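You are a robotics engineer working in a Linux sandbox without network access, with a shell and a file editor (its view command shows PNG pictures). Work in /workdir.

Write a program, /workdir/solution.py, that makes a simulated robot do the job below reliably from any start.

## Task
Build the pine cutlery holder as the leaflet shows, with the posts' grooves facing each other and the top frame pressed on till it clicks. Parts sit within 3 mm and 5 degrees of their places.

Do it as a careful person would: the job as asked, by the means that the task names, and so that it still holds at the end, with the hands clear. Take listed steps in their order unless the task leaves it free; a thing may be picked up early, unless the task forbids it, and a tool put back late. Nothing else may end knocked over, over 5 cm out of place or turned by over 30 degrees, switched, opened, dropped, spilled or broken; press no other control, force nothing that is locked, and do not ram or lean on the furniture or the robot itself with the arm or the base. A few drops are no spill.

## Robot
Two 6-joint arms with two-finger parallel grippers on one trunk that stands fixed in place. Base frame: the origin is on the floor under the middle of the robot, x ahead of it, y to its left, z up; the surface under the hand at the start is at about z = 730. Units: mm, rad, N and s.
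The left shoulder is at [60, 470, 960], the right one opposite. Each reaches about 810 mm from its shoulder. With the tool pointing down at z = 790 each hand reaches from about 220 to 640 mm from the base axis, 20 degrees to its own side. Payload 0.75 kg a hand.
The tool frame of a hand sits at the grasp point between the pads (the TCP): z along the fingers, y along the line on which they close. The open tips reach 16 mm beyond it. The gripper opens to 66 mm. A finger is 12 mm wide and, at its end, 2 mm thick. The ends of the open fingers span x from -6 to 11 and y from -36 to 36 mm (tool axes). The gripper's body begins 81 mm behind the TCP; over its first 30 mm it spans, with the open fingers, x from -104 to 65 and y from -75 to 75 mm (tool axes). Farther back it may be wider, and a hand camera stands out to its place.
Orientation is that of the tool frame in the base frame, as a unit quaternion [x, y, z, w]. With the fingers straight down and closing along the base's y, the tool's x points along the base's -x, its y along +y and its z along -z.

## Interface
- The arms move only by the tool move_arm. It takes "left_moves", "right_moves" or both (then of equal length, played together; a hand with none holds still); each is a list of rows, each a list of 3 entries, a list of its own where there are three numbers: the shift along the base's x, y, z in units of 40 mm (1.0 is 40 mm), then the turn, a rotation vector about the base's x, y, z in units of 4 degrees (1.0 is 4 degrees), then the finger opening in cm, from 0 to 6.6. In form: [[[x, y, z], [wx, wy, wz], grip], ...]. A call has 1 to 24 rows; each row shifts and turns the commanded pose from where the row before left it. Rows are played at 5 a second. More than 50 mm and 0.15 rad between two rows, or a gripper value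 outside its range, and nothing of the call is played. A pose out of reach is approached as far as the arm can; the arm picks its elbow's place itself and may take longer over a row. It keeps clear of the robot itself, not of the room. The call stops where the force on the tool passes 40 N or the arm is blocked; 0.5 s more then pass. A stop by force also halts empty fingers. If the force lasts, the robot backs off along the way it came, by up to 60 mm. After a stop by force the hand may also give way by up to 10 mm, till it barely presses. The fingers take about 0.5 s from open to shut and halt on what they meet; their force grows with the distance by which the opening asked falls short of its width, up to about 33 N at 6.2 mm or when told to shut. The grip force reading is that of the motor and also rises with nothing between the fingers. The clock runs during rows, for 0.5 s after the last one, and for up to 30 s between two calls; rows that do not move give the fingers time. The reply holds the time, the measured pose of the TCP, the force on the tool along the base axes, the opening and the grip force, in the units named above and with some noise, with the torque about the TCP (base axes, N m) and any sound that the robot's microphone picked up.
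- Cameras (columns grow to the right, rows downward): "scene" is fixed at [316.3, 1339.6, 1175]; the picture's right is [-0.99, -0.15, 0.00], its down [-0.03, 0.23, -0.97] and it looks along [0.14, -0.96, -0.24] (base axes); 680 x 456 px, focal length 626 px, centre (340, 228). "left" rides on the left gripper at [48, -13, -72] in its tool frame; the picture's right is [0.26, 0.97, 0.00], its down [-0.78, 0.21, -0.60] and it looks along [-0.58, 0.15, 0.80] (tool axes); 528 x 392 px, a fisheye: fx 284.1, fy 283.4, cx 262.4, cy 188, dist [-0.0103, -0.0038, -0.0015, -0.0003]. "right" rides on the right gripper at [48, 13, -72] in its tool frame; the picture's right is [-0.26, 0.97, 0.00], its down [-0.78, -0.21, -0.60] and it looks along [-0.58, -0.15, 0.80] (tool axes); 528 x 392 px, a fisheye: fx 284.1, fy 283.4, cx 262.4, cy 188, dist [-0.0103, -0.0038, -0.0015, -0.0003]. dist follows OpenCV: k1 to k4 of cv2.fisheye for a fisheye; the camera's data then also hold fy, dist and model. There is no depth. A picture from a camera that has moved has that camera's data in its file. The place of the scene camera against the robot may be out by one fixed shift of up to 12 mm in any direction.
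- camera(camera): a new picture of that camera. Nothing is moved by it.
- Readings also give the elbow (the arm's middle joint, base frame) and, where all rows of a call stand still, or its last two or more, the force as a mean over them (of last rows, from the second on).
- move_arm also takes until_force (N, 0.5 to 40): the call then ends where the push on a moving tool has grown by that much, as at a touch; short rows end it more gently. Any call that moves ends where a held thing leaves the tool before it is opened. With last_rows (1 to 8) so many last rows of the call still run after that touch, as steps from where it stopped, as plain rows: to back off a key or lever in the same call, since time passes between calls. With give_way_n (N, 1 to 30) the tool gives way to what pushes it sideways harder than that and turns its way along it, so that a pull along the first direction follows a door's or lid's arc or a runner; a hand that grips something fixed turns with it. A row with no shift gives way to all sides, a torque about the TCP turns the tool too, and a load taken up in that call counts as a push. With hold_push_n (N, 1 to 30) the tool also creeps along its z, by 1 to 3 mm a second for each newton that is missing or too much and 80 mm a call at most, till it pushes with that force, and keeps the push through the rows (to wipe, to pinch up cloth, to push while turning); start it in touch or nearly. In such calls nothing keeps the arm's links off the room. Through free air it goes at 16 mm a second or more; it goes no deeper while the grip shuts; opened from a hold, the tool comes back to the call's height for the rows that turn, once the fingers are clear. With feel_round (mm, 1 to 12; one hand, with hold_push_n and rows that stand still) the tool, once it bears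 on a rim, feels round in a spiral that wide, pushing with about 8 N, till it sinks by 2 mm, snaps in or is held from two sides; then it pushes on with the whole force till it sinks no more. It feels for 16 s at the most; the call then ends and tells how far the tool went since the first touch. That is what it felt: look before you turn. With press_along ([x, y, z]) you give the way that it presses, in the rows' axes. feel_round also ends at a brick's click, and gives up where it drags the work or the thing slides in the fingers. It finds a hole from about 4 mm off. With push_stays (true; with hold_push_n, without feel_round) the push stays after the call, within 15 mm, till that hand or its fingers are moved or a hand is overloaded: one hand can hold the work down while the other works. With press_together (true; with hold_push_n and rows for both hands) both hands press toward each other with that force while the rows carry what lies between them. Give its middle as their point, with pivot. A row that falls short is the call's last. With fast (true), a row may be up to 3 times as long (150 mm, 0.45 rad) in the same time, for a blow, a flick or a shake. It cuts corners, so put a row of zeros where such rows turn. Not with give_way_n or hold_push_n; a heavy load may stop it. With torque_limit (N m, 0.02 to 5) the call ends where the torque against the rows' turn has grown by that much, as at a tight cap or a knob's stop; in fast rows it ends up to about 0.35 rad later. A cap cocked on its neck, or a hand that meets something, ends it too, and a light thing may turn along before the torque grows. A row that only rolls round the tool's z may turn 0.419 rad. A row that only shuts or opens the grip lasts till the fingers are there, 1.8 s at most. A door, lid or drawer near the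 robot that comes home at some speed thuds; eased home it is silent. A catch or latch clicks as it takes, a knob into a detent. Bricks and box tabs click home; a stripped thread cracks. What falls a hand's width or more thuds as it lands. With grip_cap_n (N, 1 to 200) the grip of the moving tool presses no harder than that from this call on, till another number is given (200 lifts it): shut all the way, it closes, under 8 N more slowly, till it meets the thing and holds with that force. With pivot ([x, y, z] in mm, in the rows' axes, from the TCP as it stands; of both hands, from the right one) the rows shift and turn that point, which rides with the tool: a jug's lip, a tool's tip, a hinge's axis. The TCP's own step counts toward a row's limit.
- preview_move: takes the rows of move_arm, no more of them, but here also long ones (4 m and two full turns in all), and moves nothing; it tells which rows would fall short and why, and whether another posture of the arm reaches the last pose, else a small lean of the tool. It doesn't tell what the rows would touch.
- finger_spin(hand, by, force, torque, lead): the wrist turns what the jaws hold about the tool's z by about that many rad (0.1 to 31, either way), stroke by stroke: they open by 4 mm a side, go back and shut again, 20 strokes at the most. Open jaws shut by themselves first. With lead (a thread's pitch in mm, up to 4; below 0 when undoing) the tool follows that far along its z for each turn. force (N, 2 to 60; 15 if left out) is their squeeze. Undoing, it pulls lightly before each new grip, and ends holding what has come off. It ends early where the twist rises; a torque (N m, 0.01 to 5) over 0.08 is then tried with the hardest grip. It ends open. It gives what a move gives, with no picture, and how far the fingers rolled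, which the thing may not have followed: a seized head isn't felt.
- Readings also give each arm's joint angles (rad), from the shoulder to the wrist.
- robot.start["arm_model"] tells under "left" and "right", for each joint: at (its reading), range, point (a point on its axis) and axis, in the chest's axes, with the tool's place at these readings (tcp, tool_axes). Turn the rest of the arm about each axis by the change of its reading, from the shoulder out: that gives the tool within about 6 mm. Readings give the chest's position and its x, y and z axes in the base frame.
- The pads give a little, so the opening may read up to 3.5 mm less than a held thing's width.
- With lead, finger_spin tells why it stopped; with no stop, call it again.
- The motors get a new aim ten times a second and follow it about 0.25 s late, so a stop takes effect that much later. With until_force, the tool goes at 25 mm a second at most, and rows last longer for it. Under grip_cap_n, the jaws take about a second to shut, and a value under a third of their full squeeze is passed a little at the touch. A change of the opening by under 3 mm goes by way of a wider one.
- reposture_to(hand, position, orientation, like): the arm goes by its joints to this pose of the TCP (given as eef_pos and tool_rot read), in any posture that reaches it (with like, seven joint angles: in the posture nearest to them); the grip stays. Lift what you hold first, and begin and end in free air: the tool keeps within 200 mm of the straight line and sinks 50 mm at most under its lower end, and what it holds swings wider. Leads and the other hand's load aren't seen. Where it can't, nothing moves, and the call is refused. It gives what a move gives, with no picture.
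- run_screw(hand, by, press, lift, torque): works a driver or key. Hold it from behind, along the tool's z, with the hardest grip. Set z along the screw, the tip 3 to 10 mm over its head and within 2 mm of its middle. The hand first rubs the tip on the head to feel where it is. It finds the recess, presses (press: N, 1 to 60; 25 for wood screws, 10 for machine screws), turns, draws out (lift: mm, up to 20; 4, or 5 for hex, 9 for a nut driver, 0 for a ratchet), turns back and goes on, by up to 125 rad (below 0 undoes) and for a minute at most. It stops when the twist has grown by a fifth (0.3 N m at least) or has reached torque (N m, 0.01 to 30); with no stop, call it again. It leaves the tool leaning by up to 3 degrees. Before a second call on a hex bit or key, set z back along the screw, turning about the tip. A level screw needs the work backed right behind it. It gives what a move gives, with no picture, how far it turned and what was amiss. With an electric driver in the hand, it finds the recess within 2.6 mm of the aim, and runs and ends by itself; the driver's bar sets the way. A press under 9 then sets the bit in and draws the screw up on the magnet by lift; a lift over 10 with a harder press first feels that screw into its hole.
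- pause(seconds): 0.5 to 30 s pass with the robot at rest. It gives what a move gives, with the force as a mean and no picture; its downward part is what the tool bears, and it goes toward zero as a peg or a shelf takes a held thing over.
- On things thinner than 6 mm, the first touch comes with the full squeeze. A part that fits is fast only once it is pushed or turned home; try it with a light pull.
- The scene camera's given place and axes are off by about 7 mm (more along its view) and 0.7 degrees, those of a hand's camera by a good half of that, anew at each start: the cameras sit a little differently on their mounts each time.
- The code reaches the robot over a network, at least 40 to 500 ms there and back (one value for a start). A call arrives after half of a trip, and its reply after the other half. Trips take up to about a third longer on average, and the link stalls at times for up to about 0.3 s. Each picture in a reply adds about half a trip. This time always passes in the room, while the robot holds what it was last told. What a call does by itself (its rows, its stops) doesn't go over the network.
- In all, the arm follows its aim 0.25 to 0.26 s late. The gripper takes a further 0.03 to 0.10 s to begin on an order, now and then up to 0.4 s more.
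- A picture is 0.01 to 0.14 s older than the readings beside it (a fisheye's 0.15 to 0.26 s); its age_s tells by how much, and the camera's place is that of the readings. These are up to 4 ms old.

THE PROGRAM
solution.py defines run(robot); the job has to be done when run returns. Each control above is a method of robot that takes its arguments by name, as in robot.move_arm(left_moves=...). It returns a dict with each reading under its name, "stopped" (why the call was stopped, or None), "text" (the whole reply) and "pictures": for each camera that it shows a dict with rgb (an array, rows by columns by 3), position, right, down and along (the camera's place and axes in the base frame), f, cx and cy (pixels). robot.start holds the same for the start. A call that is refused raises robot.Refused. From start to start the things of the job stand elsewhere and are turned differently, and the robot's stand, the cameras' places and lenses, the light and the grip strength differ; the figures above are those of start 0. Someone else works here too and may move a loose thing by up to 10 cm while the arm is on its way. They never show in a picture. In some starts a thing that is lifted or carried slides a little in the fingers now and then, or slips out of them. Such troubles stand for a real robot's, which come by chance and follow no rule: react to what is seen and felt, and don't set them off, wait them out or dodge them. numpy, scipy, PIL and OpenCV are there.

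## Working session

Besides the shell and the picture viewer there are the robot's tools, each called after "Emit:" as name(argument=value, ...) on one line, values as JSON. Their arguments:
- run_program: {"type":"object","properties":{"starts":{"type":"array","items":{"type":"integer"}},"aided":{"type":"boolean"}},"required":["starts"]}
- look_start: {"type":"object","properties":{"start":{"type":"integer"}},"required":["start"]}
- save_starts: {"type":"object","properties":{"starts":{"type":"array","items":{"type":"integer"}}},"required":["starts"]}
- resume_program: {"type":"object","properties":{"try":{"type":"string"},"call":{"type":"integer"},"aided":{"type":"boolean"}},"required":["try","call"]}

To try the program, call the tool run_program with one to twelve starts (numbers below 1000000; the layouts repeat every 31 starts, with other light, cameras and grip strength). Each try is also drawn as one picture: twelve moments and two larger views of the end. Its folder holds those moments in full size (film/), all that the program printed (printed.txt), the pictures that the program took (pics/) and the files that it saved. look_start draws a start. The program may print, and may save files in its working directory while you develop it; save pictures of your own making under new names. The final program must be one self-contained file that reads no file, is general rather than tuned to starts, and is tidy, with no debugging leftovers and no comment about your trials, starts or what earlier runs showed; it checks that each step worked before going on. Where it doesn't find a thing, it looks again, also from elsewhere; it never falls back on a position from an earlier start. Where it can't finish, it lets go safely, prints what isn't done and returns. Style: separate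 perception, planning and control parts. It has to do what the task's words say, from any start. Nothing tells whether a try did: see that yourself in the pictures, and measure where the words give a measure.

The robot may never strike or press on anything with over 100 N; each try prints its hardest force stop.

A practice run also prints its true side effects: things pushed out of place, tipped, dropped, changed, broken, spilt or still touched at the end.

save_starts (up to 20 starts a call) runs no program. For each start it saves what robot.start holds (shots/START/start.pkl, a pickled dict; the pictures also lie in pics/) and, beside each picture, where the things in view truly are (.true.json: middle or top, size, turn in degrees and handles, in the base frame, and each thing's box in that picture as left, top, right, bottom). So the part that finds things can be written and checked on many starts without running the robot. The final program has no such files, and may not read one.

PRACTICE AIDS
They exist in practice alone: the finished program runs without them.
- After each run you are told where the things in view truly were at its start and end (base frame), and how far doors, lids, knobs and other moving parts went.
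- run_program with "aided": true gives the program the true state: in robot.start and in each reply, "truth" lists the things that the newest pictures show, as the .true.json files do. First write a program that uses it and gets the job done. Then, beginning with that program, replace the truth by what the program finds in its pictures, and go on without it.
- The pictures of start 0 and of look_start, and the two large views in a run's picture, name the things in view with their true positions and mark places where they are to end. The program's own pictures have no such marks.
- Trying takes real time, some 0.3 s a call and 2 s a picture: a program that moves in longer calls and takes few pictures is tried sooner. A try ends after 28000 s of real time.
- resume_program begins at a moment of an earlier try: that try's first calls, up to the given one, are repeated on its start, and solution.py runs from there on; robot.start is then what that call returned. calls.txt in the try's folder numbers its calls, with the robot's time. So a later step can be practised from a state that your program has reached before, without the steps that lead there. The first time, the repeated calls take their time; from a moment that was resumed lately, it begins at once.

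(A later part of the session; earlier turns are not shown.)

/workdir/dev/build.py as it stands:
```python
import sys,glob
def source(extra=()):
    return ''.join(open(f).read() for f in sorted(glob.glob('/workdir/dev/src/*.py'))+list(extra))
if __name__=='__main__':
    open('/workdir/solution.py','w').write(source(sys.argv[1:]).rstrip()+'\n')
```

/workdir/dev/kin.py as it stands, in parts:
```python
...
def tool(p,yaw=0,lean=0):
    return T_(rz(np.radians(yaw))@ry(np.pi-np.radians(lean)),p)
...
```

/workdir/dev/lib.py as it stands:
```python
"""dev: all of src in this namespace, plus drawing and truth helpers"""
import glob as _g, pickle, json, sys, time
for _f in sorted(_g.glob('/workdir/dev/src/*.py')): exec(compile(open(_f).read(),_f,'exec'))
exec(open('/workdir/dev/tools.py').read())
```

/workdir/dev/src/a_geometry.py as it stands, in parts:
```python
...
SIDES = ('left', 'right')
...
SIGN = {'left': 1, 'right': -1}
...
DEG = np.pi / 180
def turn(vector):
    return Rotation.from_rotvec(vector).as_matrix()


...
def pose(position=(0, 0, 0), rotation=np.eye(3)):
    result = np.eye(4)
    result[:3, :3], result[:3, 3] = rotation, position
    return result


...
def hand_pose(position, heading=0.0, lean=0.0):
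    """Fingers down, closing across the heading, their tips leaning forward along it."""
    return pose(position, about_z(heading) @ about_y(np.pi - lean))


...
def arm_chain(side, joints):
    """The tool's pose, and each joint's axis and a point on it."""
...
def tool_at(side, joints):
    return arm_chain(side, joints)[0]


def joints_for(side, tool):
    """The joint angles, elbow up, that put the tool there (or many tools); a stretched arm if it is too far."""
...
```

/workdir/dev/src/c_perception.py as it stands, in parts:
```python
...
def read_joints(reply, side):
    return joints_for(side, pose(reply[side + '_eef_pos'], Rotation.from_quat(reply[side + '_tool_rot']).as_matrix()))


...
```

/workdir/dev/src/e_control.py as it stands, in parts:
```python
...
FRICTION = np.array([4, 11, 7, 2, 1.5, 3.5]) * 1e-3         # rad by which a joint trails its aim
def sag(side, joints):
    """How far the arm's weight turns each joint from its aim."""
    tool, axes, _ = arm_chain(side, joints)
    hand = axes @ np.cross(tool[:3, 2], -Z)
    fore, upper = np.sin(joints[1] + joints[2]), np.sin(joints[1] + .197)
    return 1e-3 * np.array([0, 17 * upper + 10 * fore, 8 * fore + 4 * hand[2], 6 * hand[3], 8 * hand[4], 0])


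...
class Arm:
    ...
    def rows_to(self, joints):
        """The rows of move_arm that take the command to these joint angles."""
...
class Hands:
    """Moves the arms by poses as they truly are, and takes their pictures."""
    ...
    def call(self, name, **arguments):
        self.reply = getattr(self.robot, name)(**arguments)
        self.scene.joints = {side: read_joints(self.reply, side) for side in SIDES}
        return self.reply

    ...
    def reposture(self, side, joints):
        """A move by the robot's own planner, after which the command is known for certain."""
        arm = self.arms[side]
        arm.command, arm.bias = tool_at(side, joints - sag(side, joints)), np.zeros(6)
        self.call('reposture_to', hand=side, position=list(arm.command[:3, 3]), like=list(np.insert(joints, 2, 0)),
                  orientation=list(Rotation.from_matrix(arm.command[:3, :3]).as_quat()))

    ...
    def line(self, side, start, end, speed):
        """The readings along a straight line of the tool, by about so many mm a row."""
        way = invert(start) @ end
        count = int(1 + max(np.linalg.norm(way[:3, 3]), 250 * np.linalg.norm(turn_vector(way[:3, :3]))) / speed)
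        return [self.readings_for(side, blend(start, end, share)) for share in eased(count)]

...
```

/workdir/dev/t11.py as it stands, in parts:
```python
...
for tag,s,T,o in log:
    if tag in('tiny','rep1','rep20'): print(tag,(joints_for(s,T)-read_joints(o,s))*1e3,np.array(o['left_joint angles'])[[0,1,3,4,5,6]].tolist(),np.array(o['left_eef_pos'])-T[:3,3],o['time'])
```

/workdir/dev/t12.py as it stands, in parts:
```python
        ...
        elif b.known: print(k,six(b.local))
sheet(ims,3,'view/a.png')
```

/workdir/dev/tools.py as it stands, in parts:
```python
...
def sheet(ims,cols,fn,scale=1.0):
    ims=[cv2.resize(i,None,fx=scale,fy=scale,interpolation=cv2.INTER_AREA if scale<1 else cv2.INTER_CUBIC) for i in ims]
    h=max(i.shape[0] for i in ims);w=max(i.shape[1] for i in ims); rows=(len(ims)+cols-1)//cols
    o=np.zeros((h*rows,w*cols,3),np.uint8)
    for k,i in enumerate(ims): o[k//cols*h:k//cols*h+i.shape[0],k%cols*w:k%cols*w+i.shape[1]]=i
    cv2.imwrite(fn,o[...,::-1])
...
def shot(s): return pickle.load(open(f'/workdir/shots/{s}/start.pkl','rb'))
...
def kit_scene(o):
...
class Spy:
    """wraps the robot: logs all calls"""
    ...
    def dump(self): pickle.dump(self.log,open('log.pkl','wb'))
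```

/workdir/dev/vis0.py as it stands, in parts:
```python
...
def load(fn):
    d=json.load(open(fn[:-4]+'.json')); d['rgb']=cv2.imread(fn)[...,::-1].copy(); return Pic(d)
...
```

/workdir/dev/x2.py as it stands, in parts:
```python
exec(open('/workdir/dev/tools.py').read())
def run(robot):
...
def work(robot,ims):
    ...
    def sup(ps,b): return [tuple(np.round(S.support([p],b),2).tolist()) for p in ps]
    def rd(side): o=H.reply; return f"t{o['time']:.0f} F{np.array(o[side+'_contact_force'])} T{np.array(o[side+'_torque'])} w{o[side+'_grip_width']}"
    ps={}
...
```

View /workdir/runs/011_start0/film.png

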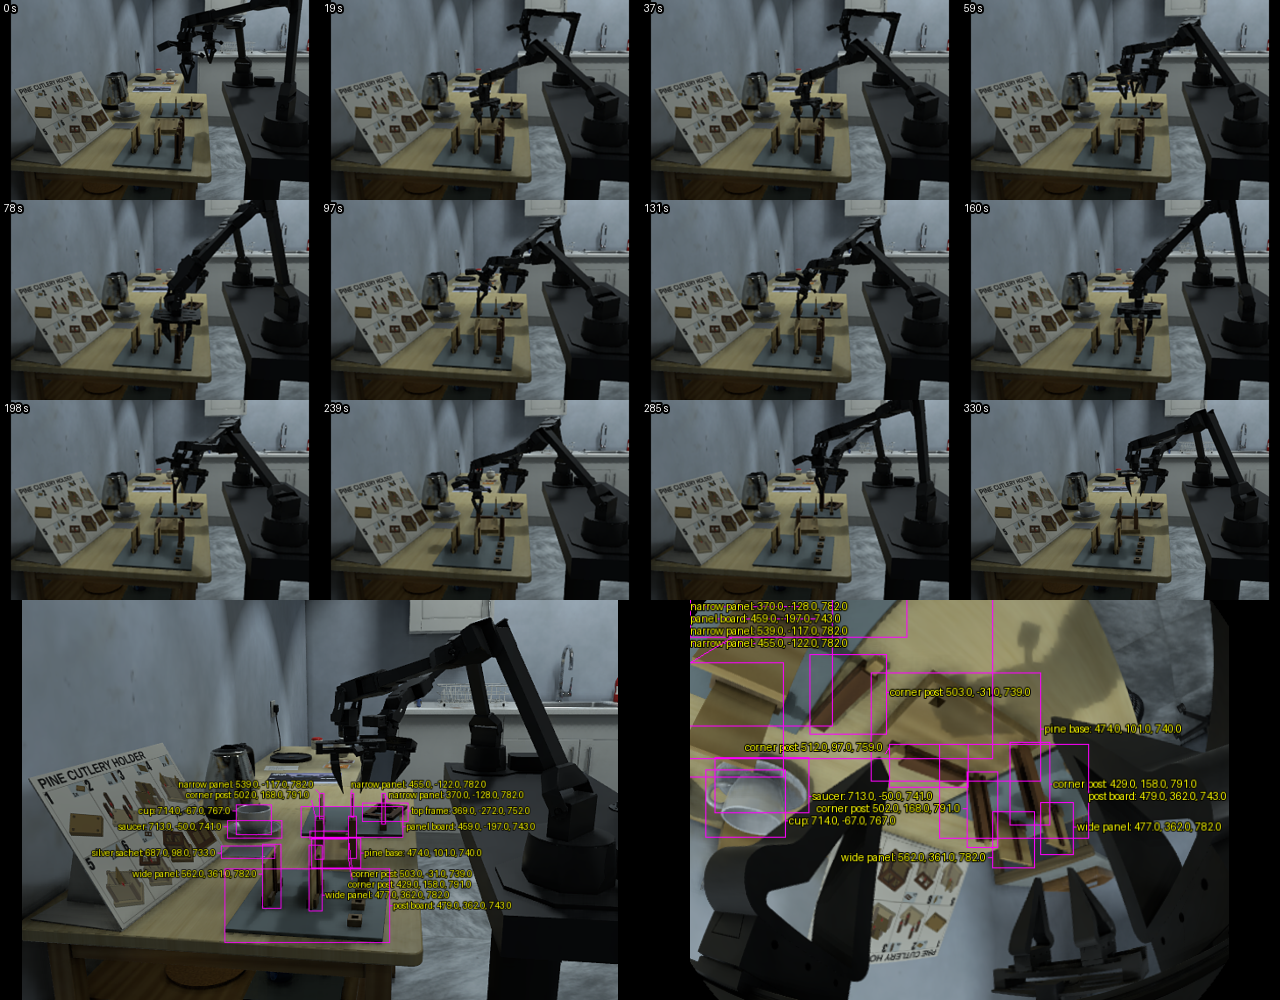

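```bash
cd /workdir; cat >> dev/tools.py <<'E'
def replay(fn):
    """yield (n,name,args,reply,side,cmdpose,[row poses]) with the command reconstructed"""
    log=pickle.load(open(fn,'rb')); cmd={}; out=[]
    for n,(name,a,o) in enumerate(log):
        if name=='reposture_to':
            cmd[a['hand']]=pose(a['position'],Rotation.from_quat(a['orientation']).as_matrix()); out.append((n,name,a,o,a['hand'],cmd[a['hand']],[]))
        if name=='move_arm':
          for side in SIDES:
            if side+'_moves' not in a or cmd.get(side) is None: continue
            T=cmd[side]; ps=[]
            for s,w,g in a[side+'_moves']:
                T=pose(T[:3,3]+40*np.array(s),turn(np.array(w)*4*DEG)@T[:3,:3]); ps.append(T)
            cmd[side]=T
            if o['stopped'] or 'out of reach' in o['text'] or 'hold_push_n' in a: cmd[side]=None
            else: out.append((n,name,a,o,side,T,ps))
    return out
E
cat > dev/t14.py <<'E'
from lib import *
np.set_printoptions(precision=1)
D=[]
for r in('011_start0','011_start12'):
    for n,name,a,o,side,T,ps in replay(f'runs/{r}/log.pkl'):
        q=read_joints(o,side); c=joints_for(side,T); tool,ax,pt=arm_chain(side,q)
        tau=np.cross(ax,tool[:3,3]-pt)@np.array(o[side+'_contact_force'])/1e3+ax@np.array(o[side+'_torque'])
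        D.append(np.r_[(c-q+sag(side,q))*1e3,tau])
        if r=='011_start0' and side=='left' and (n<30 or 40<n<58 or n>150): print(n,name[:4],len(ps),'e',D[-1][:6],'tau',tau.round(2),'dq',(q-ql)*1e3 if n>4 else '',o[side+'_eef_pos'])
        if side=='left': ql=q
D=np.array(D)
for j in range(6):
    A=np.c_[D[:,j],np.ones(len(D))]; x=np.linalg.lstsq(A,D[:,6+j],rcond=None)[0]; print(j,x[0]*1e3,x[1],(A@x-D[:,6+j]).std())
E
python dev/t14.py
```

```text
1 repo 0 e [ 7.1 -9.6  8.1 -0.   1.7  5.1] tau [-0.2 -0.1 -1.5 -0.3 -0.9 -0.1] dq  [303.6, 330.2, 1079.7]
5 move 13 e [ 1.8  5.9 -6.7 -3.5  1.8  0.4] tau [0.1 0.7 1.9 0.  1.2 0.1] dq [ 260.6  660.9 -534.4   18.5 -102.6 -254.5] [388.8, 138.5, 989.1]
7 move 10 e [ -2.9  12.2 -10.2  -1.3  -0.1  -1.9] tau [-0.2  1.2  3.1 -0.1  2.5  0. ] dq [ -69.2  427.2 -443.5    0.2   17.9 -354.5] [478.4, 103.7, 899.8]
9 move 9 e [-3.4  7.3  1.7  0.6 -1.6 -1.7] tau [-0.3  0.2  0.1 -0.  -0.   0.1] dq [  -1.8  128.9  152.2   -2.3 -284.2   -3.6] [480.9, 103.7, 782.5]
11 move 10 e [  1.5  -0.3   7.3  -1.8 -10.    1.4] tau [ 0.3  0.1  0.5  0.2  0.5 -0. ] dq [ -1.7  25.5   1.2  -0.1 -14.   -0.1] [479.8, 105.9, 767.9]
12 move 7 e [ 4.2 31.5 22.8 -3.5 -7.7  4. ] tau [-0.8 -8.2 -3.9  0.   0.2 -0.1] dq [ -0.7  -2.6   9.7   2.9 -18.5   0.7] [480.6, 105.0, 766.6]
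13 move 12 e [37.1 16.3 18.9 10.1 -4.3  1.3] tau [-2.6 -6.3 -4.6 -0.6 -1.2  0. ] dq [ 42.9 -62.4 124.8 -15.5 -65.9  76. ] [455.9, 99.4, 766.8]
14 move 6 e [ 0.3 -1.4  1.5 -1.3  0.3 -0. ] tau [ 0.3 -1.  -1.9  0.1 -1.1 -0.1] dq [-0.1 -2.3  3.8 -1.1 -9.7  0.4] [456.9, 98.8, 767.0]
15 move 10 e [  1.1   0.6 -11.9  -0.6   4.7  -0.5] tau [-0.1  1.6  0.8 -0.  -0.1 -0. ] dq [  -0.8 -170.8 -125.3    0.5  297.9   -4.5] [455.8, 100.2, 896.4]
17 move 9 e [-2.6  8.6 -6.7 -0.4  2.1 -4.5] tau [ 0.4 -0.2  0.1  0.1  0.3  0.1] dq [ -35.7   81.7 -162.    10.3   86.6 -367.4] [478.8, 103.1, 899.6]
19 move 9 e [-3.7  4.6  6.6  2.8 -4.3 -1.7] tau [0.3 0.1 0.2 0.1 0.1 0. ] dq [  -0.   129.2  148.8   -1.1 -275.6   -6.1] [479.8, 102.7, 783.2]
21 move 10 e [-1.8  5.2  5.7  0.3 -7.   0.1] tau [ 0.3  0.   0.8  0.   0.7 -0.1] dq [ -1.1  15.9  11.5   5.  -24.   -0.4] [478.4, 103.5, 771.1]
22 move 7 e [-2.2 54.6 21.6 -2.8 -4.9  0. ] tau [  0.4 -13.1  -6.5   0.2   0.1   0.1] dq [ -0.6   2.8  11.2   2.2 -14.4   2.8] [477.5, 104.2, 766.4]
23 move 24 e [ 20.   32.8  20.    1.5 -21.2  15.2] tau [-1.7 -9.7 -4.3 -0.3  0.6 -0.4] dq [  1.7 -54.9 109.3  -8.3 -38.4 543.2] [465.3, 115.6, 766.8]
24 move 10 e [ 17.3  39.7  16.3   4.9 -22.2   9.7] tau [-1.3 -9.3 -1.1 -0.1  3.  -0.3] dq [ 2.8 -6.2 12.4 -2.  -4.9 79.7] [463.1, 116.0, 766.8]
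25 move 6 e [-2.   1.6  5.2 -0.2 -3.2 -2.3] tau [-0.2  0.2  0.8 -0.   0.5 -0. ] dq [-1.   0.3 -1.5 -0.1 -3.3  1.4] [464.3, 115.7, 767.0]
26 move 10 e [-0.5 -3.  -5.3  0.1  0.4 -3.3] tau [ 0.2  1.3  0.9  0.1  0.1 -0. ] dq [  -0.3 -165.2 -126.8    0.2  298.4   -2. ] [463.0, 116.8, 893.8]
41 move 9 e [-0.7 -7.7 -0.1  0.2  3.4  2.2] tau [-0.5 -0.  -2.1  0.1 -1.2 -0. ] dq [ -0.5 -70.  -29.2 -32.3  83.8  47.5] [398.1, 464.1, 859.1]
42 move 8 e [-0.1 -3.3 -8.9 -1.9  5.2  0. ] tau [0.3 0.7 0.7 0.1 0.  0.1] dq [  -1.1 -172.7 -137.3  -59.1  282.8  131.5] [397.4, 464.3, 953.9]
44 move 24 e [  0.6  13.3 -10.7  -7.5  -2.4   9.1] tau [-0.1  1.9  3.5  0.1  2.8 -0.1] dq [  718.4   729.  -1224.3  -447.4   266.8  1931.5] [563.8, 195.0, 965.6]
45 move 17 e [ -0.8  22.8 -31.5   0.5  10.8  -9. ] tau [ 0.  -0.2  0.4 -0.   0.9  0.1] dq [ 304.4  282.3 -470.  -199.1   83.9  846.5] [519.2, 48.3, 954.1]
46 move 9 e [-2.1  8.3 -7.7 -2.1  3.1 -2.8] tau [-0.4  1.2  3.1  0.2  3.   0.1] dq [  -1.7  -26.   405.1  -13.5 -358.9   98.5] [524.1, 44.7, 848.7]
49 move 6 e [-0.  -1.1 -1.8 -1.7 -0.   4.4] tau [ 0.1  1.5  1.8  0.2  1.1 -0.1] dq [  1.7   1.7  25.   -2.8 -15.3   8. ] [521.7, 46.1, 839.9]
50 move 10 e [ 0.8  4.1 -3.5 -5.2 -2.   0.7] tau [-0.6  1.8  2.8  0.1  2.1  0. ] dq [-0.9 -4.2 12.3  3.5 -3.1  9.9] [520.4, 47.3, 838.3]
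51 move 10 e [ 1.6  0.3 -6.2 -0.9 -0.1 -1.8] tau [-0.4  0.9  1.3  0.1  1.  -0. ] dq [ 0.1  0.1  5.6 -7.9 -6.   1.5] [521.3, 48.2, 837.0]
54 move 10 e [ 1.5 -3.5 -5.4 -1.6  5.   2.9] tau [ 0.2 -0.1 -1.1 -0.  -1.2 -0.1] dq [ 1.1  0.7 -5.2  4.5 -1.  -6.5] [521.1, 46.2, 838.1]
55 move 10 e [ 1.1  7.9  2.3 -3.7  1.7  4.3] tau [-0.2 -1.8 -2.  -0.2 -1.3 -0. ] dq [ 0.2 -1.6  7.  -1.8 -6.7 10.4] [521.1, 46.3, 837.1]
153 move 6 e [-0.2  4.  -2.5 -1.9 -3.3  0.1] tau [0.2 0.5 1.1 0.1 0.6 0. ] dq [-6.3 21.2 -4.4 -0.5 -6.6 -7.9] [437.1, 157.9, 842.2]
154 move 10 e [-0.2  2.1  5.   3.1 -5.6 -2.3] tau [-0.  -0.4  0.   0.   0.3 -0. ] dq [ 2.9  1.8 -2.6 -4.3  0.5  4.7] [437.1, 157.1, 842.0]
155 move 10 e [ 2.2 -1.   2.9 -0.9 -2.2 -0.7] tau [-0.1  0.2  0.5 -0.1  0.2 -0.1] dq [-4.5  1.   5.6  6.6 -6.3 -3.1] [437.2, 158.3, 840.0]
158 move 10 e [ 5.7  1.   4.1 -0.7  0.4  2.5] tau [-0.3 -0.3 -0.8 -0.1 -0.5 -0. ] dq [-0.7 -3.1 -4.4 -4.2  1.4  1.1] [439.1, 158.2, 842.7]
159 move 10 e [ 3.1 14.7  3.9 -1.3  0.1  1.2] tau [ 0.2 -0.7 -0.6  0.1 -0.1 -0.1] dq [  6.1   5.2  11.6   2.3 -12.9   1.9] [435.5, 156.8, 837.0]
162 move 8 e [ 1.8 11.8  7.   0.6 -3.  -0.5] tau [-0.2 -1.3 -1.  -0.1 -0.2 -0. ] dq [  1.3  16.9   4.8  -2.  -19.8   1.7] [435.5, 156.5, 827.4]
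163 move 5 e [ 2.  30.9 12.1 -0.1  2.4 -0.1] tau [-0.1 -7.  -4.2 -0.  -0.1 -0. ] dq [-0.2 -1.8  4.4  0.2 -6.6 -0.4] [435.6, 156.5, 827.1]
164 move 5 e [ 2.1 48.1 21.9 -0.6  1.  -0. ] tau [ -0.2 -10.6  -6.2  -0.1  -0.2  -0. ] dq [-0.1  0.2 -0.4 -0.   0.2 -0.1] [435.7, 156.5, 827.1]
167 move 5 e [ 3.2 55.  31.3  4.8  6.2 -0.9] tau [ -0.6 -12.7  -9.   -0.3  -1.5  -0. ] dq [-0.7 18.7  4.8 -7.3 -7.7  0.8] [434.7, 159.5, 816.7]
168 move 5 e [ 9.1 40.3 23.   6.4 16.6 -1.3] tau [-0.7 -9.1 -7.5 -0.4 -1.9 -0. ] dq [ -5.9  40.9  21.9  -2.2 -12.7   0.4] [427.8, 169.3, 791.5]
171 move 4 e [  3.6 -19.9 -12.   -1.7  -2.3   0.2] tau [-0.6  3.4  1.9 -0.3  0.1 -0. ] dq [  4.4 -38.6 -18.6   8.1  27.4   2.6] [431.1, 162.0, 814.9]
172 move 1 e [  2.  -11.1 -11.8   0.1  -1.1  -2.2] tau [-0.4  1.6  0.9 -0.2  0.1 -0.1] dq [ 1.6 -8.9 -0.1 -1.7 -1.1  2.5] [432.0, 160.7, 819.2]
173 move 9 e [ 4.1 -9.4 -1.4 -0.1  2.3  1.7] tau [-0.3  0.8 -0.1 -0.1 -0.5 -0. ] dq [  0.4 -83.8 -60.3  -1.5 148.1   2.6] [431.4, 161.0, 877.0]
176 move 5 e [ 1.7 -8.3 -1.8  1.4 -0.2  0. ] tau [ 0.1  1.4  1.3  0.   0.3 -0.1] dq [  2.7 -40.4 -63.8  -2.8 110.    4.1] [430.1, 160.9, 915.2]
177 repo 0 e [ 0.1 -0.7  1.7  0.2 -5.  -0. ] tau [-0.4  0.7  1.  -0.1  0.5 -0. ] dq [-0.1  0.7 -1.7 -0.2  5.   0. ] [429.7, 161.3, 915.4]
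0 -64.01730247801387 -0.02070769674160402 0.2945771158326747
1 -198.57439027317804 0.3348047285245689 1.2915386859142548
2 -193.86260438485456 -0.32489225434671853 1.2378976972107703
3 -43.9451673146438 -0.003129118277395604 0.15643451067564526
4 -72.77106971444879 -0.0328120515991663 0.8058759671050119
5 -12.191892321116418 -0.009539782323906872 0.053898466746185925
```

View /workdir/runs/011_start0/ov4.jpg

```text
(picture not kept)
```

```bash
cd /workdir; sed -i 's/^STIFFNESS = .*/STIFFNESS = np.array([60, 240, 220, 45, 70, 12]) * 1e3      # N mm for each rad that a joint is pushed aside/' dev/src/e_control.py
python - <<'E'
import pickle
for s in (0,1,2,3,12): print(s,pickle.load(open(f'/workdir/shots/{s}/start.pkl','rb'))['left_eef_pos'])
l=pickle.load(open('/workdir/runs/011_start0/log.pkl','rb'))
print({k:v for k,v in l[6][2]['pictures']['left'].items() if k!='rgb'}); print({k:v for k,v in l[5][2].items() if k!='pictures'})
E
cat >> dev/tools.py <<'E'
def which(robot):
    return min(range(31),key=lambda s:np.linalg.norm(np.r_[shot(s)['left_eef_pos'],shot(s)['right_eef_pos']]-np.r_[robot.start['left_eef_pos'],robot.start['right_eef_pos']]))
E
cat > dev/x3.py <<'E'
exec(open('/workdir/dev/tools.py').read())
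def run(robot):
    st=which(robot); robot=Spy(robot); S,B=kit_scene(robot.start); H=Hands(robot,S); rec=[]
    q0={s:joints_for(s,hand_pose([430,120*SIGN[s],930],-40*DEG*SIGN[s],10*DEG)) for s in SIDES}
    q0['right']=joints_for('right',hand_pose([520,-330,930],10*DEG,10*DEG))
    for s in SIDES: H.reposture(s,q0[s])
    def both(ds,tag):
        a={s+'_moves':[r for d in ds[s] for r in H.arms[s].rows_to(q0[s]-sag(s,q0[s])+np.array(d)*1e-3)] for s in SIDES}
        o=H.call('move_arm',**a); rec.append((tag,{s:(ds[s][-1],(S.joints[s]-q0[s])*1e3,np.array(o[s+'_eef_pos']),(np.delete(o[s+'_joint angles'],2)-q0[s])*1e3) for s in SIDES},o['time']))
    F=FRICTION*1e3
    if st in(0,1):
        ramp=np.r_[np.arange(0,15,.7),np.arange(15,-15,-.7),np.arange(-15,10,.7)]
        ml,mr=(np.array([1,0,0,0,0,0]),np.array([0,1.5,0,0,0,0])) if st==0 else (np.array([0,0,1.2,0,0,0]),np.array([0,0,0,0,1,0]))
        for x in ramp: both({'left':[x*ml],'right':[x*mr]},'ramp')
    else:
        w=np.array([1,1,1,1,-1,1]); m=np.array([2,4,2,2,4,4]); rng=np.random.default_rng(0)
        V={'poise':3*[-w*(F+m)]+[w*F-w*m*k for k in(1,.5,0,0,0,0)]+[.3*w*F],
           'norelax':3*[-w*(F+m)]+[w*F-w*m*k for k in(1,.5,0,0,0,0)],
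           'long':4*[-w*(F+4*m)]+[w*F-w*m*k for k in(4,3,2,1.5,1,.6,.3,0,0,0)]+[.3*w*F],
           'dither':[w*F*2.2*(1-k/11)*(-1)**k for k in range(11) for _ in(0,1)]+[0*w],
           'fastdither':[w*F*6*(1-k/22)*(-1)**k for k in range(22)]+[0*w]}
        for n in (('poise','norelax','long') if st==2 else ('dither','fastdither')):
            for k in range(14):
                d=rng.uniform(-3,3,6)*(k>5)
                both({s:[v+d for v in V[n]] for s in SIDES},(n,d))
    pickle.dump((q0,rec),open('rec.pkl','wb'))
E
python dev/build.py dev/x3.py
```

```text
0 [372.2, 301.5, 1006.5]
1 [345.4, 70.2, 964.8]
2 [339.4, 97.4, 1034.4]
3 [362.8, 270.8, 1061.7]
12 [428.3, 365.0, 1070.5]
{'position': array([ 343. ,  150. , 1063.3]), 'right': array([ 0.2489,  0.9685, -0.0025]), 'down': array([ 0.794 , -0.2025,  0.5732]), 'along': array([ 0.5546, -0.1446, -0.8195]), 'f': 284.1, 'cx': 262.4, 'cy': 188.0, 'fy': 283.4, 'dist': array([-0.0103, -0.0038, -0.0015, -0.0003]), 'model': 'fisheye', 'age_s': 0.208}
{'stopped': None, 'text': "time: 7.4\nleft_eef_pos: [388.8, 138.5, 989.1]\nleft_tool_rot: [0.253, 0.967, -0.002, -0.015]\nleft_contact_force: [-4.4, 4.0, -1.9]\nleft_torque: [0.02, -0.01, 0.06]\nleft_grip_width: 66.0\nleft_grasp_force: 0.0\nleft_joint angles: [0.782, 0.405, 0.0, 1.244, 0.017, 1.517, 0.269]\nleft_elbow: [182.0, 345.9, 1214.0]\nright_eef_pos: [300.5, -328.1, 1079.4]\nright_tool_rot: [-0.002, 1.0, -0.001, -0.003]\nright_contact_force: [3.8, 3.2, 3.2]\nright_torque: [-0.02, 0.06, -0.06]\nright_grip_width: 65.8\nright_grasp_force: 0.2\nright_joint angles: [0.532, -0.258, 0.0, 1.784, 0.002, 1.623, 0.527]\nright_elbow: [43.8, -477.0, 1261.7]\nleft joints allow a turn about the tool's z of: [3.316, -2.793]\nchest position: [-0.0, -0.1, 959.9]\nchest axes: [[1.0, 0.0,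 0.0], [0.0, 1.0, 0.0], [0.0, 0.0, 1.0]]", 'time': 7.4, 'left_eef_pos': [388.8, 138.5, 989.1], 'left_tool_rot': [0.253, 0.967, -0.002, -0.015], 'left_contact_force': [-4.4, 4.0, -1.9], 'left_torque': [0.02, -0.01, 0.06], 'left_grip_width': 66.0, 'left_grasp_force': 0.0, 'left_joint angles': [0.782, 0.405, 0.0, 1.244, 0.017, 1.517, 0.269], 'left_elbow': [182.0, 345.9, 1214.0], 'right_eef_pos': [300.5, -328.1, 1079.4], 'right_tool_rot': [-0.002, 1.0, -0.001, -0.003], 'right_contact_force': [3.8, 3.2, 3.2], 'right_torque': [-0.02, 0.06, -0.06], 'right_grip_width': 65.8, 'right_grasp_force': 0.2, 'right_joint angles': [0.532, -0.258, 0.0, 1.784, 0.002, 1.623, 0.527], 'right_elbow': [43.8, -477.0, 1261.7], "left joints allow a turn about the tool's z of": [3.316, -2.793], 'chest position': [-0.0, -0.1, 959.9], 'chest axes': [[1.0, 0.0, 0.0], [0.0, 1.0, 0.0], [0.0, 0.0, 1.0]]}
```

Emit:
run_program(starts=[0,1,2,3])

```text
start 0: the program ran to its end; ended at 96 s after 103 calls; force stops 0; side effects: none; picture: runs/012_start0/film.png
truly, at the start (base frame, mm): pine base middle [480.0, 100.0, 740.0], turned 98.0 degrees; corner post middle [395.0, 462.0, 793.0], turned 0.0 degrees; corner post middle [394.0, 396.0, 793.0], turned -90.0 degrees; corner post middle [394.0, 330.0, 793.0], turned 180.0 degrees; corner post middle [393.0, 264.0, 793.0], turned 0.0 degrees; wide panel middle [477.0, 362.0, 782.0], turned 90.0 degrees; wide panel middle [562.0, 361.0, 782.0], turned 90.0 degrees; narrow panel middle [370.0, -128.0, 782.0], turned -86.0 degrees; narrow panel middle [455.0, -122.0, 782.0], turned -86.0 degrees; narrow panel middle [539.0, -117.0, 782.0], turned -86.0 degrees; top frame middle [369.0, -272.0, 752.0], turned -107.0 degrees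; post board middle [479.0, 362.0, 743.0], turned -90.0 degrees; panel board middle [459.0, -197.0, 743.0], turned -86.0 degrees
truly, at the end (base frame, mm): pine base middle [480.0, 100.0, 740.0], turned 98.0 degrees; corner post middle [395.0, 462.0, 793.0], turned 0.0 degrees; corner post middle [394.0, 396.0, 793.0], turned -90.0 degrees; corner post middle [394.0, 330.0, 793.0], turned 180.0 degrees; corner post middle [393.0, 264.0, 793.0], turned 0.0 degrees; wide panel middle [477.0, 362.0, 782.0], turned 90.0 degrees; wide panel middle [562.0, 361.0, 782.0], turned 90.0 degrees; narrow panel middle [370.0, -128.0, 782.0], turned -86.0 degrees; narrow panel middle [455.0, -122.0, 782.0], turned -86.0 degrees; narrow panel middle [539.0, -117.0, 782.0], turned -86.0 degrees; top frame middle [369.0, -272.0, 752.0], turned -107.0 degrees; panel board middle [459.0, -197.0, 743.0], turned -86.0 degrees; kettle switch middle [826.0, -346.0, 929.0], turned to 0.0 degrees (shut 0.0, open 14.0); post board middle [479.0, 362.0, 743.0], turned -90.0 degrees; kettle lid middle [840.0, -255.0, 924.0], turned to -0.0 degrees (shut 0.0, open 82.0); silver sachet middle [687.0, 98.0, 733.0]
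truly, parts that move: kettle switch turns from 0 (shut) to 14 (open) degrees: 0 at the start, 0 to 0 on the way, 0 at the end; kettle lid turns from 0 (shut) to 82 (open) degrees: -0 at the start, -0 to -0 on the way, -0 at the end

start 1: the program ran to its end; ended at 81 s after 103 calls; force stops 0; side effects: none; picture: runs/012_start1/film.png
truly, at the start (base frame, mm): pine base middle [470.0, -154.0, 740.0], turned 118.0 degrees; corner post middle [376.0, 247.0, 793.0], turned 0.0 degrees; corner post middle [376.0, 181.0, 793.0], turned -90.0 degrees; corner post middle [377.0, 115.0, 793.0], turned -180.0 degrees; corner post middle [377.0, 49.0, 793.0], turned 0.0 degrees; wide panel middle [459.0, 148.0, 782.0], turned 90.0 degrees; wide panel middle [544.0, 148.0, 782.0], turned 90.0 degrees; narrow panel middle [366.0, -357.0, 782.0], turned -93.0 degrees; narrow panel middle [451.0, -361.0, 782.0], turned -93.0 degrees; narrow panel middle [536.0, -365.0, 782.0], turned -93.0 degrees; top frame middle [360.0, -480.0, 752.0], turned -94.0 degrees; post board middle [462.0, 148.0, 743.0], turned -90.0 degrees; panel board middle [447.0, -436.0, 743.0], turned -93.0 degrees; silver sachet middle [687.0, -102.0, 733.0]
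truly, at the end (base frame, mm): pine base middle [470.0, -154.0, 740.0], turned 118.0 degrees; corner post middle [376.0, 247.0, 793.0], turned 0.0 degrees; corner post middle [376.0, 181.0, 793.0], turned -90.0 degrees; corner post middle [377.0, 115.0, 793.0], turned -180.0 degrees; corner post middle [377.0, 49.0, 793.0], turned 0.0 degrees; wide panel middle [459.0, 148.0, 782.0], turned 90.0 degrees; wide panel middle [544.0, 148.0, 782.0], turned 90.0 degrees; narrow panel middle [366.0, -357.0, 782.0], turned -93.0 degrees; narrow panel middle [451.0, -361.0, 782.0], turned -93.0 degrees; narrow panel middle [536.0, -365.0, 782.0], turned -93.0 degrees; top frame middle [360.0, -480.0, 752.0], turned -94.0 degrees; post board middle [462.0, 148.0, 743.0], turned -90.0 degrees; panel board middle [447.0, -436.0, 743.0], turned -93.0 degrees; cup middle [714.0, -267.0, 767.0], turned -86.0 degrees; saucer middle [713.0, -250.0, 741.0], turned -90.0 degrees; kettle lid middle [840.0, -455.0, 924.0], turned to -0.0 degrees (shut 0.0, open 82.0)
truly, parts that move: kettle lid turns from 0 (shut) to 82 (open) degrees: -0 at the start, -0 to -0 on the way, -0 at the end

start 2: the program ran to its end; ended at 140 s after 44 calls; force stops 0; side effects: none; picture: runs/012_start2/film.png
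truly, at the start (base frame, mm): pine base middle [428.0, -59.0, 740.0], turned -43.0 degrees; corner post middle [308.0, 301.0, 793.0], turned 1.0 degrees; corner post middle [309.0, 235.0, 793.0], turned -89.0 degrees; corner post middle [309.0, 169.0, 793.0], turned -179.0 degrees; corner post middle [310.0, 103.0, 793.0], turned 1.0 degrees; wide panel middle [391.0, 202.0, 782.0], turned 91.0 degrees; wide panel middle [476.0, 203.0, 782.0], turned 91.0 degrees; narrow panel middle [320.0, -265.0, 782.0], turned -90.0 degrees; narrow panel middle [405.0, -265.0, 782.0], turned -90.0 degrees; narrow panel middle [490.0, -265.0, 782.0], turned -90.0 degrees; top frame middle [436.0, -494.0, 751.0], turned 67.0 degrees; panel board middle [405.0, -340.0, 743.0], turned -90.0 degrees; post board middle [394.0, 202.0, 743.0], turned -89.0 degrees; cup middle [664.0, -217.0, 767.0], turned -86.0 degrees; saucer middle [663.0, -200.0, 741.0], turned -90.0 degrees; silver sachet middle [637.0, -52.0, 733.0]
truly, at the end (base frame, mm): pine base middle [428.0, -59.0, 740.0], turned -43.0 degrees; corner post middle [308.0, 301.0, 793.0], turned 1.0 degrees; corner post middle [309.0, 235.0, 793.0], turned -89.0 degrees; corner post middle [309.0, 169.0, 793.0], turned -179.0 degrees; corner post middle [310.0, 103.0, 793.0], turned 1.0 degrees; wide panel middle [391.0, 202.0, 782.0], turned 91.0 degrees; wide panel middle [476.0, 203.0, 782.0], turned 91.0 degrees; narrow panel middle [320.0, -265.0, 782.0], turned -90.0 degrees; narrow panel middle [405.0, -265.0, 782.0], turned -90.0 degrees; narrow panel middle [490.0, -265.0, 782.0], turned -90.0 degrees; top frame middle [436.0, -494.0, 751.0], turned 67.0 degrees; post board middle [394.0, 202.0, 743.0],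 turned -89.0 degrees; panel board middle [405.0, -340.0, 743.0], turned -90.0 degrees; cup middle [664.0, -217.0, 767.0], turned -86.0 degrees; saucer middle [663.0, -200.0, 741.0], turned -90.0 degrees; kettle lid middle [790.0, -406.0, 924.0], turned to -0.0 degrees (shut 0.0, open 82.0)
truly, parts that move: kettle lid turns from 0 (shut) to 82 (open) degrees: -0 at the start, -0 to -0 on the way, -0 at the end

start 3: the program crashed; ended at 78 s after 17 calls; force stops 0; side effects: none; picture: runs/012_start3/film.png
truly, at the start (base frame, mm): pine base middle [457.0, 28.0, 740.0], turned -89.0 degrees; corner post middle [316.0, 400.0, 793.0], turned 4.0 degrees; corner post middle [321.0, 334.0, 793.0], turned -86.0 degrees; corner post middle [325.0, 269.0, 793.0], turned -176.0 degrees; corner post middle [330.0, 203.0, 793.0], turned 4.0 degrees; wide panel middle [405.0, 306.0, 782.0], turned 94.0 degrees; wide panel middle [490.0, 312.0, 782.0], turned 94.0 degrees; narrow panel middle [281.0, -144.0, 782.0], turned -98.0 degrees; narrow panel middle [365.0, -156.0, 782.0], turned -98.0 degrees; narrow panel middle [450.0, -167.0, 782.0], turned -98.0 degrees; top frame middle [446.0, -329.0, 752.0], turned 109.0 degrees; panel board middle [355.0, -230.0, 743.0], turned -98.0 degrees; post board middle [408.0, 306.0, 743.0], turned -86.0 degrees; cup middle [614.0, -117.0, 767.0], turned -86.0 degrees; silver sachet middle [587.0, 48.0, 733.0]; saucer middle [613.0, -100.0, 741.0], turned -90.0 degrees
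truly, at the end (base frame, mm): pine base middle [457.0, 28.0, 740.0], turned -89.0 degrees; corner post middle [316.0, 400.0, 793.0], turned 4.0 degrees; corner post middle [321.0, 334.0, 793.0], turned -86.0 degrees; corner post middle [325.0, 269.0, 793.0], turned -176.0 degrees; corner post middle [330.0, 203.0, 793.0], turned 4.0 degrees; wide panel middle [405.0, 306.0, 782.0], turned 94.0 degrees; wide panel middle [490.0, 312.0, 782.0], turned 94.0 degrees; narrow panel middle [281.0, -144.0, 782.0], turned -98.0 degrees; narrow panel middle [365.0, -156.0, 782.0], turned -98.0 degrees; narrow panel middle [450.0, -167.0, 782.0], turned -98.0 degrees; top frame middle [446.0, -329.0, 752.0], turned 109.0 degrees; kettle switch middle [726.0, -396.0, 929.0], turned to 0.0 degrees (shut 0.0, open 14.0); kettle lid middle [740.0, -305.0, 924.0], turned to -0.0 degrees (shut 0.0, open 82.0); silver sachet middle [587.0, 48.0, 733.0]; electric kettle middle [735.0, -340.0, 831.0], turned -98.0 degrees; post board middle [408.0, 306.0, 743.0], turned -86.0 degrees
truly, parts that move: kettle switch turns from 0 (shut) to 14 (open) degrees: 0 at the start, 0 to 0 on the way, 0 at the end; kettle lid turns from 0 (shut) to 82 (open) degrees: -0 at the start, -0 to -0 on the way, -0 at the end
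Traceback (most recent call last):
  File "solution.py", line 864, in run
    both({s:[v+d for v in V[n]] for s in SIDES},(n,d))
    ~~~~^^^^^^^^^^^^^^^^^^^^^^^^^^^^^^^^^^^^^^^^^^^^^^
  File "solution.py", line 848, in both
    o=H.call('move_arm',**a); rec.append((tag,{s:(ds[s][-1],(S.joints[s]-q0[s])*1e3,np.array(o[s+'_eef_pos']),(np.delete(o[s+'_joint angles'],2)-q0[s])*1e3) for s in SIDES},o['time']))
  File "solution.py", line 765, in call
    self.reply = getattr(self.robot, name)(**arguments)
                 ~~~~~~~~~~~~~~~~~~~~~~~~~^^^^^^^^^^^^^
  File "<string>", line 46, in g
Refused: the rows must be a list of 1 to 24 entries
```

```bash
ls /workdir/runs
```

```text
002_start1
004_start0
005_start0
006_start0
007_start0
008_start0
008_start24
009_start0
009_start16
010_start0
010_start16
011_start0
011_start12
012_start0
012_start1
012_start2
012_start3
```

```bash
cd /workdir; cat > dev/t15.py <<'E'
from lib import *
np.set_printoptions(precision=1)
def plot(series,w=700,h=450,title=''):
    im=np.full((h,w,3),255,np.uint8); al=np.concatenate([np.array(s) for s in series]); lo,hi=al.min(0),al.max(0)
    f=lambda p:(int(30+(p[0]-lo[0])/(hi[0]-lo[0]+1e-9)*(w-50)),int(h-25-(p[1]-lo[1])/(hi[1]-lo[1]+1e-9)*(h-50)))
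    for s,c in zip(series,[(255,0,0),(0,130,0),(0,0,255),(0,0,0)]):
        for a,b in zip(s,s[1:]): cv2.line(im,f(a),f(b),c,1); cv2.circle(im,f(b),2,c,-1)
    cv2.putText(im,f'{title} x {lo[0]:.1f}..{hi[0]:.1f} y {lo[1]:.1f}..{hi[1]:.1f}',(5,15),0,.5,(0,0,0)); return im
ims=[]
for st,js in((0,(0,1)),(1,(2,4))):
    q0,rec=pickle.load(open(f'runs/012_start{st}/rec.pkl','rb'))
    for s,j in zip(SIDES,js):
        tool,ax,pt=arm_chain(s,q0[s]); v=np.cross(ax[j],tool[:3,3]-pt[j]); p=[(r[1][s][2]-tool[:3,3])@v/(v@v)*1e3 for r in rec]
        c=[r[1][s][0][j] for r in rec]
        ims.append(plot([list(zip(c,p)),list(zip(c,[r[1][s][3][j] for r in rec]))],title=f'joint {j}'))
sheet(ims,2,'view/a.png')
q0,rec=pickle.load(open('runs/012_start2/rec.pkl','rb'))
for (n,d),r,t in rec:
    print(n,*[(r[s][2]-tool_at(s,q0[s]+d*1e-3)[:3,3],r[s][1]-d) for s in SIDES])
E
python dev/t15.py | sed 's/array//g'
```

```text
poise (([-0.2,  0.3, -0.4]), ([-1.1, -1.6,  4.1,  2.6, -3.7, -2.5])) (([-2. , -0.3, -0.9]), ([ 1.5, -1.7,  5.1, -2.2,  2.9,  0.1]))
poise (([-0.5,  0.7,  0.2]), ([-0.8, -2.1,  2.6,  1.4,  1. , -1.9])) (([-1.2, -0.1, -0.2]), ([ 0.7, -1.3,  2.3, -0.3,  2.7, -1.7]))
poise (([-0.8, -0.5, -1.2]), ([ 1.8,  3. , -1.2, -0. ,  2.4, -0.7])) (([-0.2, -0.3,  0.1]), ([ 0.8, -0.8,  1. , -3.5,  0.2, -0.2]))
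poise (([-1.3, -0.3,  0.3]), ([ 1.5, -0.7, -0.4,  1.8,  4.3,  0.3])) (([-0.7, -0.4, -0.4]), ([ 0.8, -0.8,  2.4, -3. ,  0.6, -0.5]))
poise (([-1.4, -0.4, -2.3]), ([ 2.7,  5.1, -1.4, -0.6,  4.9,  2.3])) (([-0.7, -0.5, -0.4]), ([-0.2, -1.1,  3. , -0.8, -0. , -0.3]))
poise (([-0.5, -1.1, -1.4]), ([ 2.4,  5.3, -4.4, -0.6,  3.3,  4.6])) (([-1.1, -0.7,  0. ]), ([ 0.1, -0.3, -0.3, -2. ,  6.9,  0.5]))
poise (([-0. , -1.2,  0. ]), ([ 2.6,  1.4, -2.3, -2.2, -1.4,  2.1])) (([-1. , -0.3, -0.7]), ([ 0. ,  0.3,  1.5, -0.2,  3. ,  1.2]))
poise (([-0.7, -0.5, -1. ]), ([ 1.1,  1.2,  1.1,  1.7, -1. , -1.1])) (([-0. , -0.3, -0.6]), ([-0.8,  1.6, -0.7,  0.5,  1.2, -0.6]))
poise (([-0.1, -0.6, -0.7]), ([ 0.6,  2.3, -1.7,  0.9,  0.1,  0.4])) (([ 0. , -1.1, -1.6]), ([-3.7,  4.1, -1.5,  4.1,  2.9, -2.8]))
poise (([ 0.4, -1.2, -0.5]), ([ 0.8,  3.4, -3.6,  0.9, -1.4,  1. ])) (([-0.5, -0.3, -0.1]), ([-0.9,  0. , -0.3,  1.9,  3.1, -3.1]))
poise (([-0.2, -0.6, -1.9]), ([ 0.5,  5.2, -2.7,  1.9,  1.8, -2.6])) (([-0.6, -0.2, -0.2]), ([-0.5,  2.2, -3.6,  1.3,  8.2, -5.4]))
poise (([-0.4, -0.5, -1. ]), ([ 0.7,  3.6, -3.1,  1.6,  3.5, -4. ])) (([ 0.8, -0.8,  0.1]), ([-2.3,  3.8, -6.9,  0.7,  6.7, -2.4]))
poise (([ 1.2, -1.4, -1.1]), ([-0.2,  6.1, -6. ,  1.8, -2.1, -4.6])) (([-0.6,  0.4, -0.8]), ([-1.1,  3.9, -4.3,  6.2,  7.8, -1. ]))
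poise (([-0.2, -1. , -1.1]), ([ 1.3,  4. , -3. ,  1.4,  0.8,  1.2])) (([ 0.4,  0. , -0.3]), ([-1. ,  4. , -5.7,  2.1,  5.6, -1.1]))
norelax (([ 0.2, -1.9, -1.2]), ([ 3.1,  3.5, -1.1, -2.1, -6.3,  3.3])) (([ 1.4, -0.9,  0.9]), ([-3.2,  2.1, -6.4,  1.5,  3.6, -4.3]))
norelax (([ 0.4, -2.2, -1.4]), ([ 2.6,  7.2, -7. , -0.2, -0.5,  2.1])) (([ 0.3,  0.1, -0.5]), ([-2.9,  6.6, -9.6,  8.1, 11.4, -4.5]))
norelax (([-0.1, -1.9, -1.7]), ([ 2.1,  5. , -2.3,  1.9, -3.9,  0.9])) (([ 0.7,  0.5, -0.4]), ([ -2.3,   6.9, -10.3,   7.9,   9.8,  -7.8]))
norelax (([-0.5, -2.3, -1.3]), ([ 2.3,  5.3, -4.1,  4.6, -1.3,  2. ])) (([ 0.4,  0. , -0.4]), ([-1.5,  6. , -8.9,  3.6, 10.2, -7.3]))
norelax (([-1.1, -0.3, -3.4]), ([ 3. ,  5.9,  1.1, -3. ,  0.5, -2.9])) (([ 1.7, -0.1,  1.2]), ([ -2.8,   3.2,  -9.2,   4.2,   4.8, -11. ]))
norelax (([-0.3, -1.1, -1.5]), ([ 1.6,  4.2, -1.9,  1.1, -0.8, -1.3])) (([ 0.4,  0.6, -0.9]), ([ -2.1,   7.7, -10.1,   8.3,  10.7,  -7.7]))
norelax (([ 0.2, -2.2, -0.5]), ([ 2.3,  4.7, -5.9,  1.7, -0.9,  1.6])) (([ 2.5, -1.5,  1.2]), ([ -6. ,   3.7, -10. ,   4.3,   4.1,  -9.7]))
norelax (([-0.3, -2.6, -1.4]), ([ 4.9,  4. , -1.3, -2.5, -7. , -1.3])) (([1.9, 0.4, 1.2]), ([ -1. ,   5.4, -12.8,   1.7,   8.3,  -1.9]))
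norelax (([ 0.7, -2.9, -0.6]), ([ 2.5,  6.6, -8.4,  1.8, -2.1, -3.8])) (([ 0.5,  0. , -1.7]), ([ -4.7,  10. , -11.2,  12.2,  12. , -10.5]))
norelax (([ 0.6, -2.3, -0.6]), ([ 2.3,  4.6, -4.8,  0.5, -4.3, -0.1])) (([ 1.7, -0.6,  0.5]), ([ -4. ,   4.8,  -9.4,   4.7,   5.8, -11.7]))
norelax (([-0. , -2. , -1.6]), ([ 4. ,  5.3, -3.1, -3.1, -3.5,  1.3])) (([ 1.5, -0.5,  0.1]), ([ -5.1,   9.4, -16.2,   8.7,  15.5,  -8.3]))
norelax (([ 0.1, -2.4, -1.7]), ([ 2.3,  5. , -2. ,  2.7, -6.6, -1.8])) (([ 2.7, -0.1,  0.5]), ([ -3.8,   9.6, -17.1,   5.3,  10.8,  -6.8]))
norelax (([ 1.1, -2.6, -1.1]), ([ 3.4,  6. , -5.3, -3.4, -6.7,  3.5])) (([2.1, 0.1, 0.4]), ([ -3.2,  11.2, -19.9,   6.1,  16.8,  -6. ]))
norelax (([ 1. , -2.2, -0.2]), ([ 1.9,  3.2, -3.9, -0.7, -6.4, -0.3])) (([1.8, 1.5, 0.1]), ([ -2.5,  10.9, -18.6,  12.1,  14.4,  -9.4]))
long (([ 0.5, -3.1, -1. ]), ([ 3.8,  6.4, -6.5, -0.2, -4.7,  3.2])) (([ 3.3, -0.1,  1.7]), ([ -4.1,  10. , -22. ,   5.1,  14.8,  -8.8]))
long (([-1.6, -1.8, -2.8]), ([ 4.7,  6.7, -2. ,  0.1,  1.3,  4.1])) (([ 2.7, -0.4,  0.9]), ([ -6.5,  11.8, -22.7,  11.2,  18.8, -11.4]))
long (([ 0.2, -2. , -3. ]), ([ 3.3,  8.3, -3.3, -2.1, -4.4,  1.6])) (([2.5, 0.7, 1.4]), ([ -3.7,  10.5, -22.2,   9.9,  17.7,  -4. ]))
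long (([ 1.1, -2.9, -1.1]), ([ 3.7,  6.9, -6.7, -3. , -5.9,  4.2])) (([ 4. , -0.5,  2.2]), ([ -6.5,  12.2, -27.4,   8.5,  19.5, -14.5]))
long (([-0.3, -2. , -2.7]), ([ 3. ,  7.4, -3. ,  0.6, -2.9,  2.2])) (([ 2.1, -0.1, -0.5]), ([ -5.7,  12.8, -19.6,  11.5,  16.6, -10.6]))
long (([ 1. , -3.4, -1.9]), ([  4.1,   6.7,  -3.4,  -2. , -11.9,   3.6])) (([2.8, 0.9, 1.6]), ([ -2.9,  12.9, -26.9,   8.2,  22.4,  -4.7]))
long (([ 0. , -2.4, -2.7]), ([  4.4,   5.7,   0.5,  -3. , -10. ,   4.9])) (([ 1.9, -0.1,  2.6]), ([ -5. ,   8.7, -23.8,   9.9,  24.4,  -7.4]))
long (([ 0.2, -3.1, -3.2]), ([  3.7,   8. ,  -1.5,   1.1, -10.7,   1. ])) (([2.2, 0.3, 2.4]), ([ -2.9,  10.8, -26.5,   5.9,  25.9,  -1.6]))
long (([ 0.8, -1.9, -2.5]), ([ 2.4,  7.2, -2.8, -2.5, -6.8, -1.6])) (([ 3.6, -0. ,  3. ]), ([ -6.1,  12.4, -30.8,  10.3,  25.4,  -8.8]))
long (([ 0.1, -2.1, -2.6]), ([ 3.7,  5.2,  0.9, -2.5, -9.7,  3.3])) (([3.5, 0. , 2.3]), ([ -4.1,  12.9, -29. ,   5.7,  23.3,  -7.8]))
long (([-0.1, -1.6, -3.5]), ([ 2.4,  6.3,  2. , -0.1, -8.8,  1.3])) (([2.9, 0.6, 1.8]), ([ -3.1,  15. , -31.4,   7. ,  28.8,  -3.1]))
long (([ 1. , -3.1, -2.1]), ([  3.9,   5.6,  -0.6,  -2.4, -14.7,   0.1])) (([3. , 0.4, 2.1]), ([ -6.4,  14.8, -32. ,  14.6,  29.5, -12.7]))
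long (([ 0.2, -1.9, -3. ]), ([ 2.3,  6.2,  0.5,  0.1, -9.1, -0.7])) (([3.3, 1.2, 2. ]), ([ -2.4,  15.2, -32.1,   7.8,  27. ,  -0.6]))
long (([ 1.1, -3.2, -3. ]), ([  2.7,   7. ,  -0.1,   0.5, -16.2,  -1.1])) (([4. , 1.3, 2.8]), ([ -2.7,  14.7, -33.9,   7.9,  26. ,  -5.2]))
```

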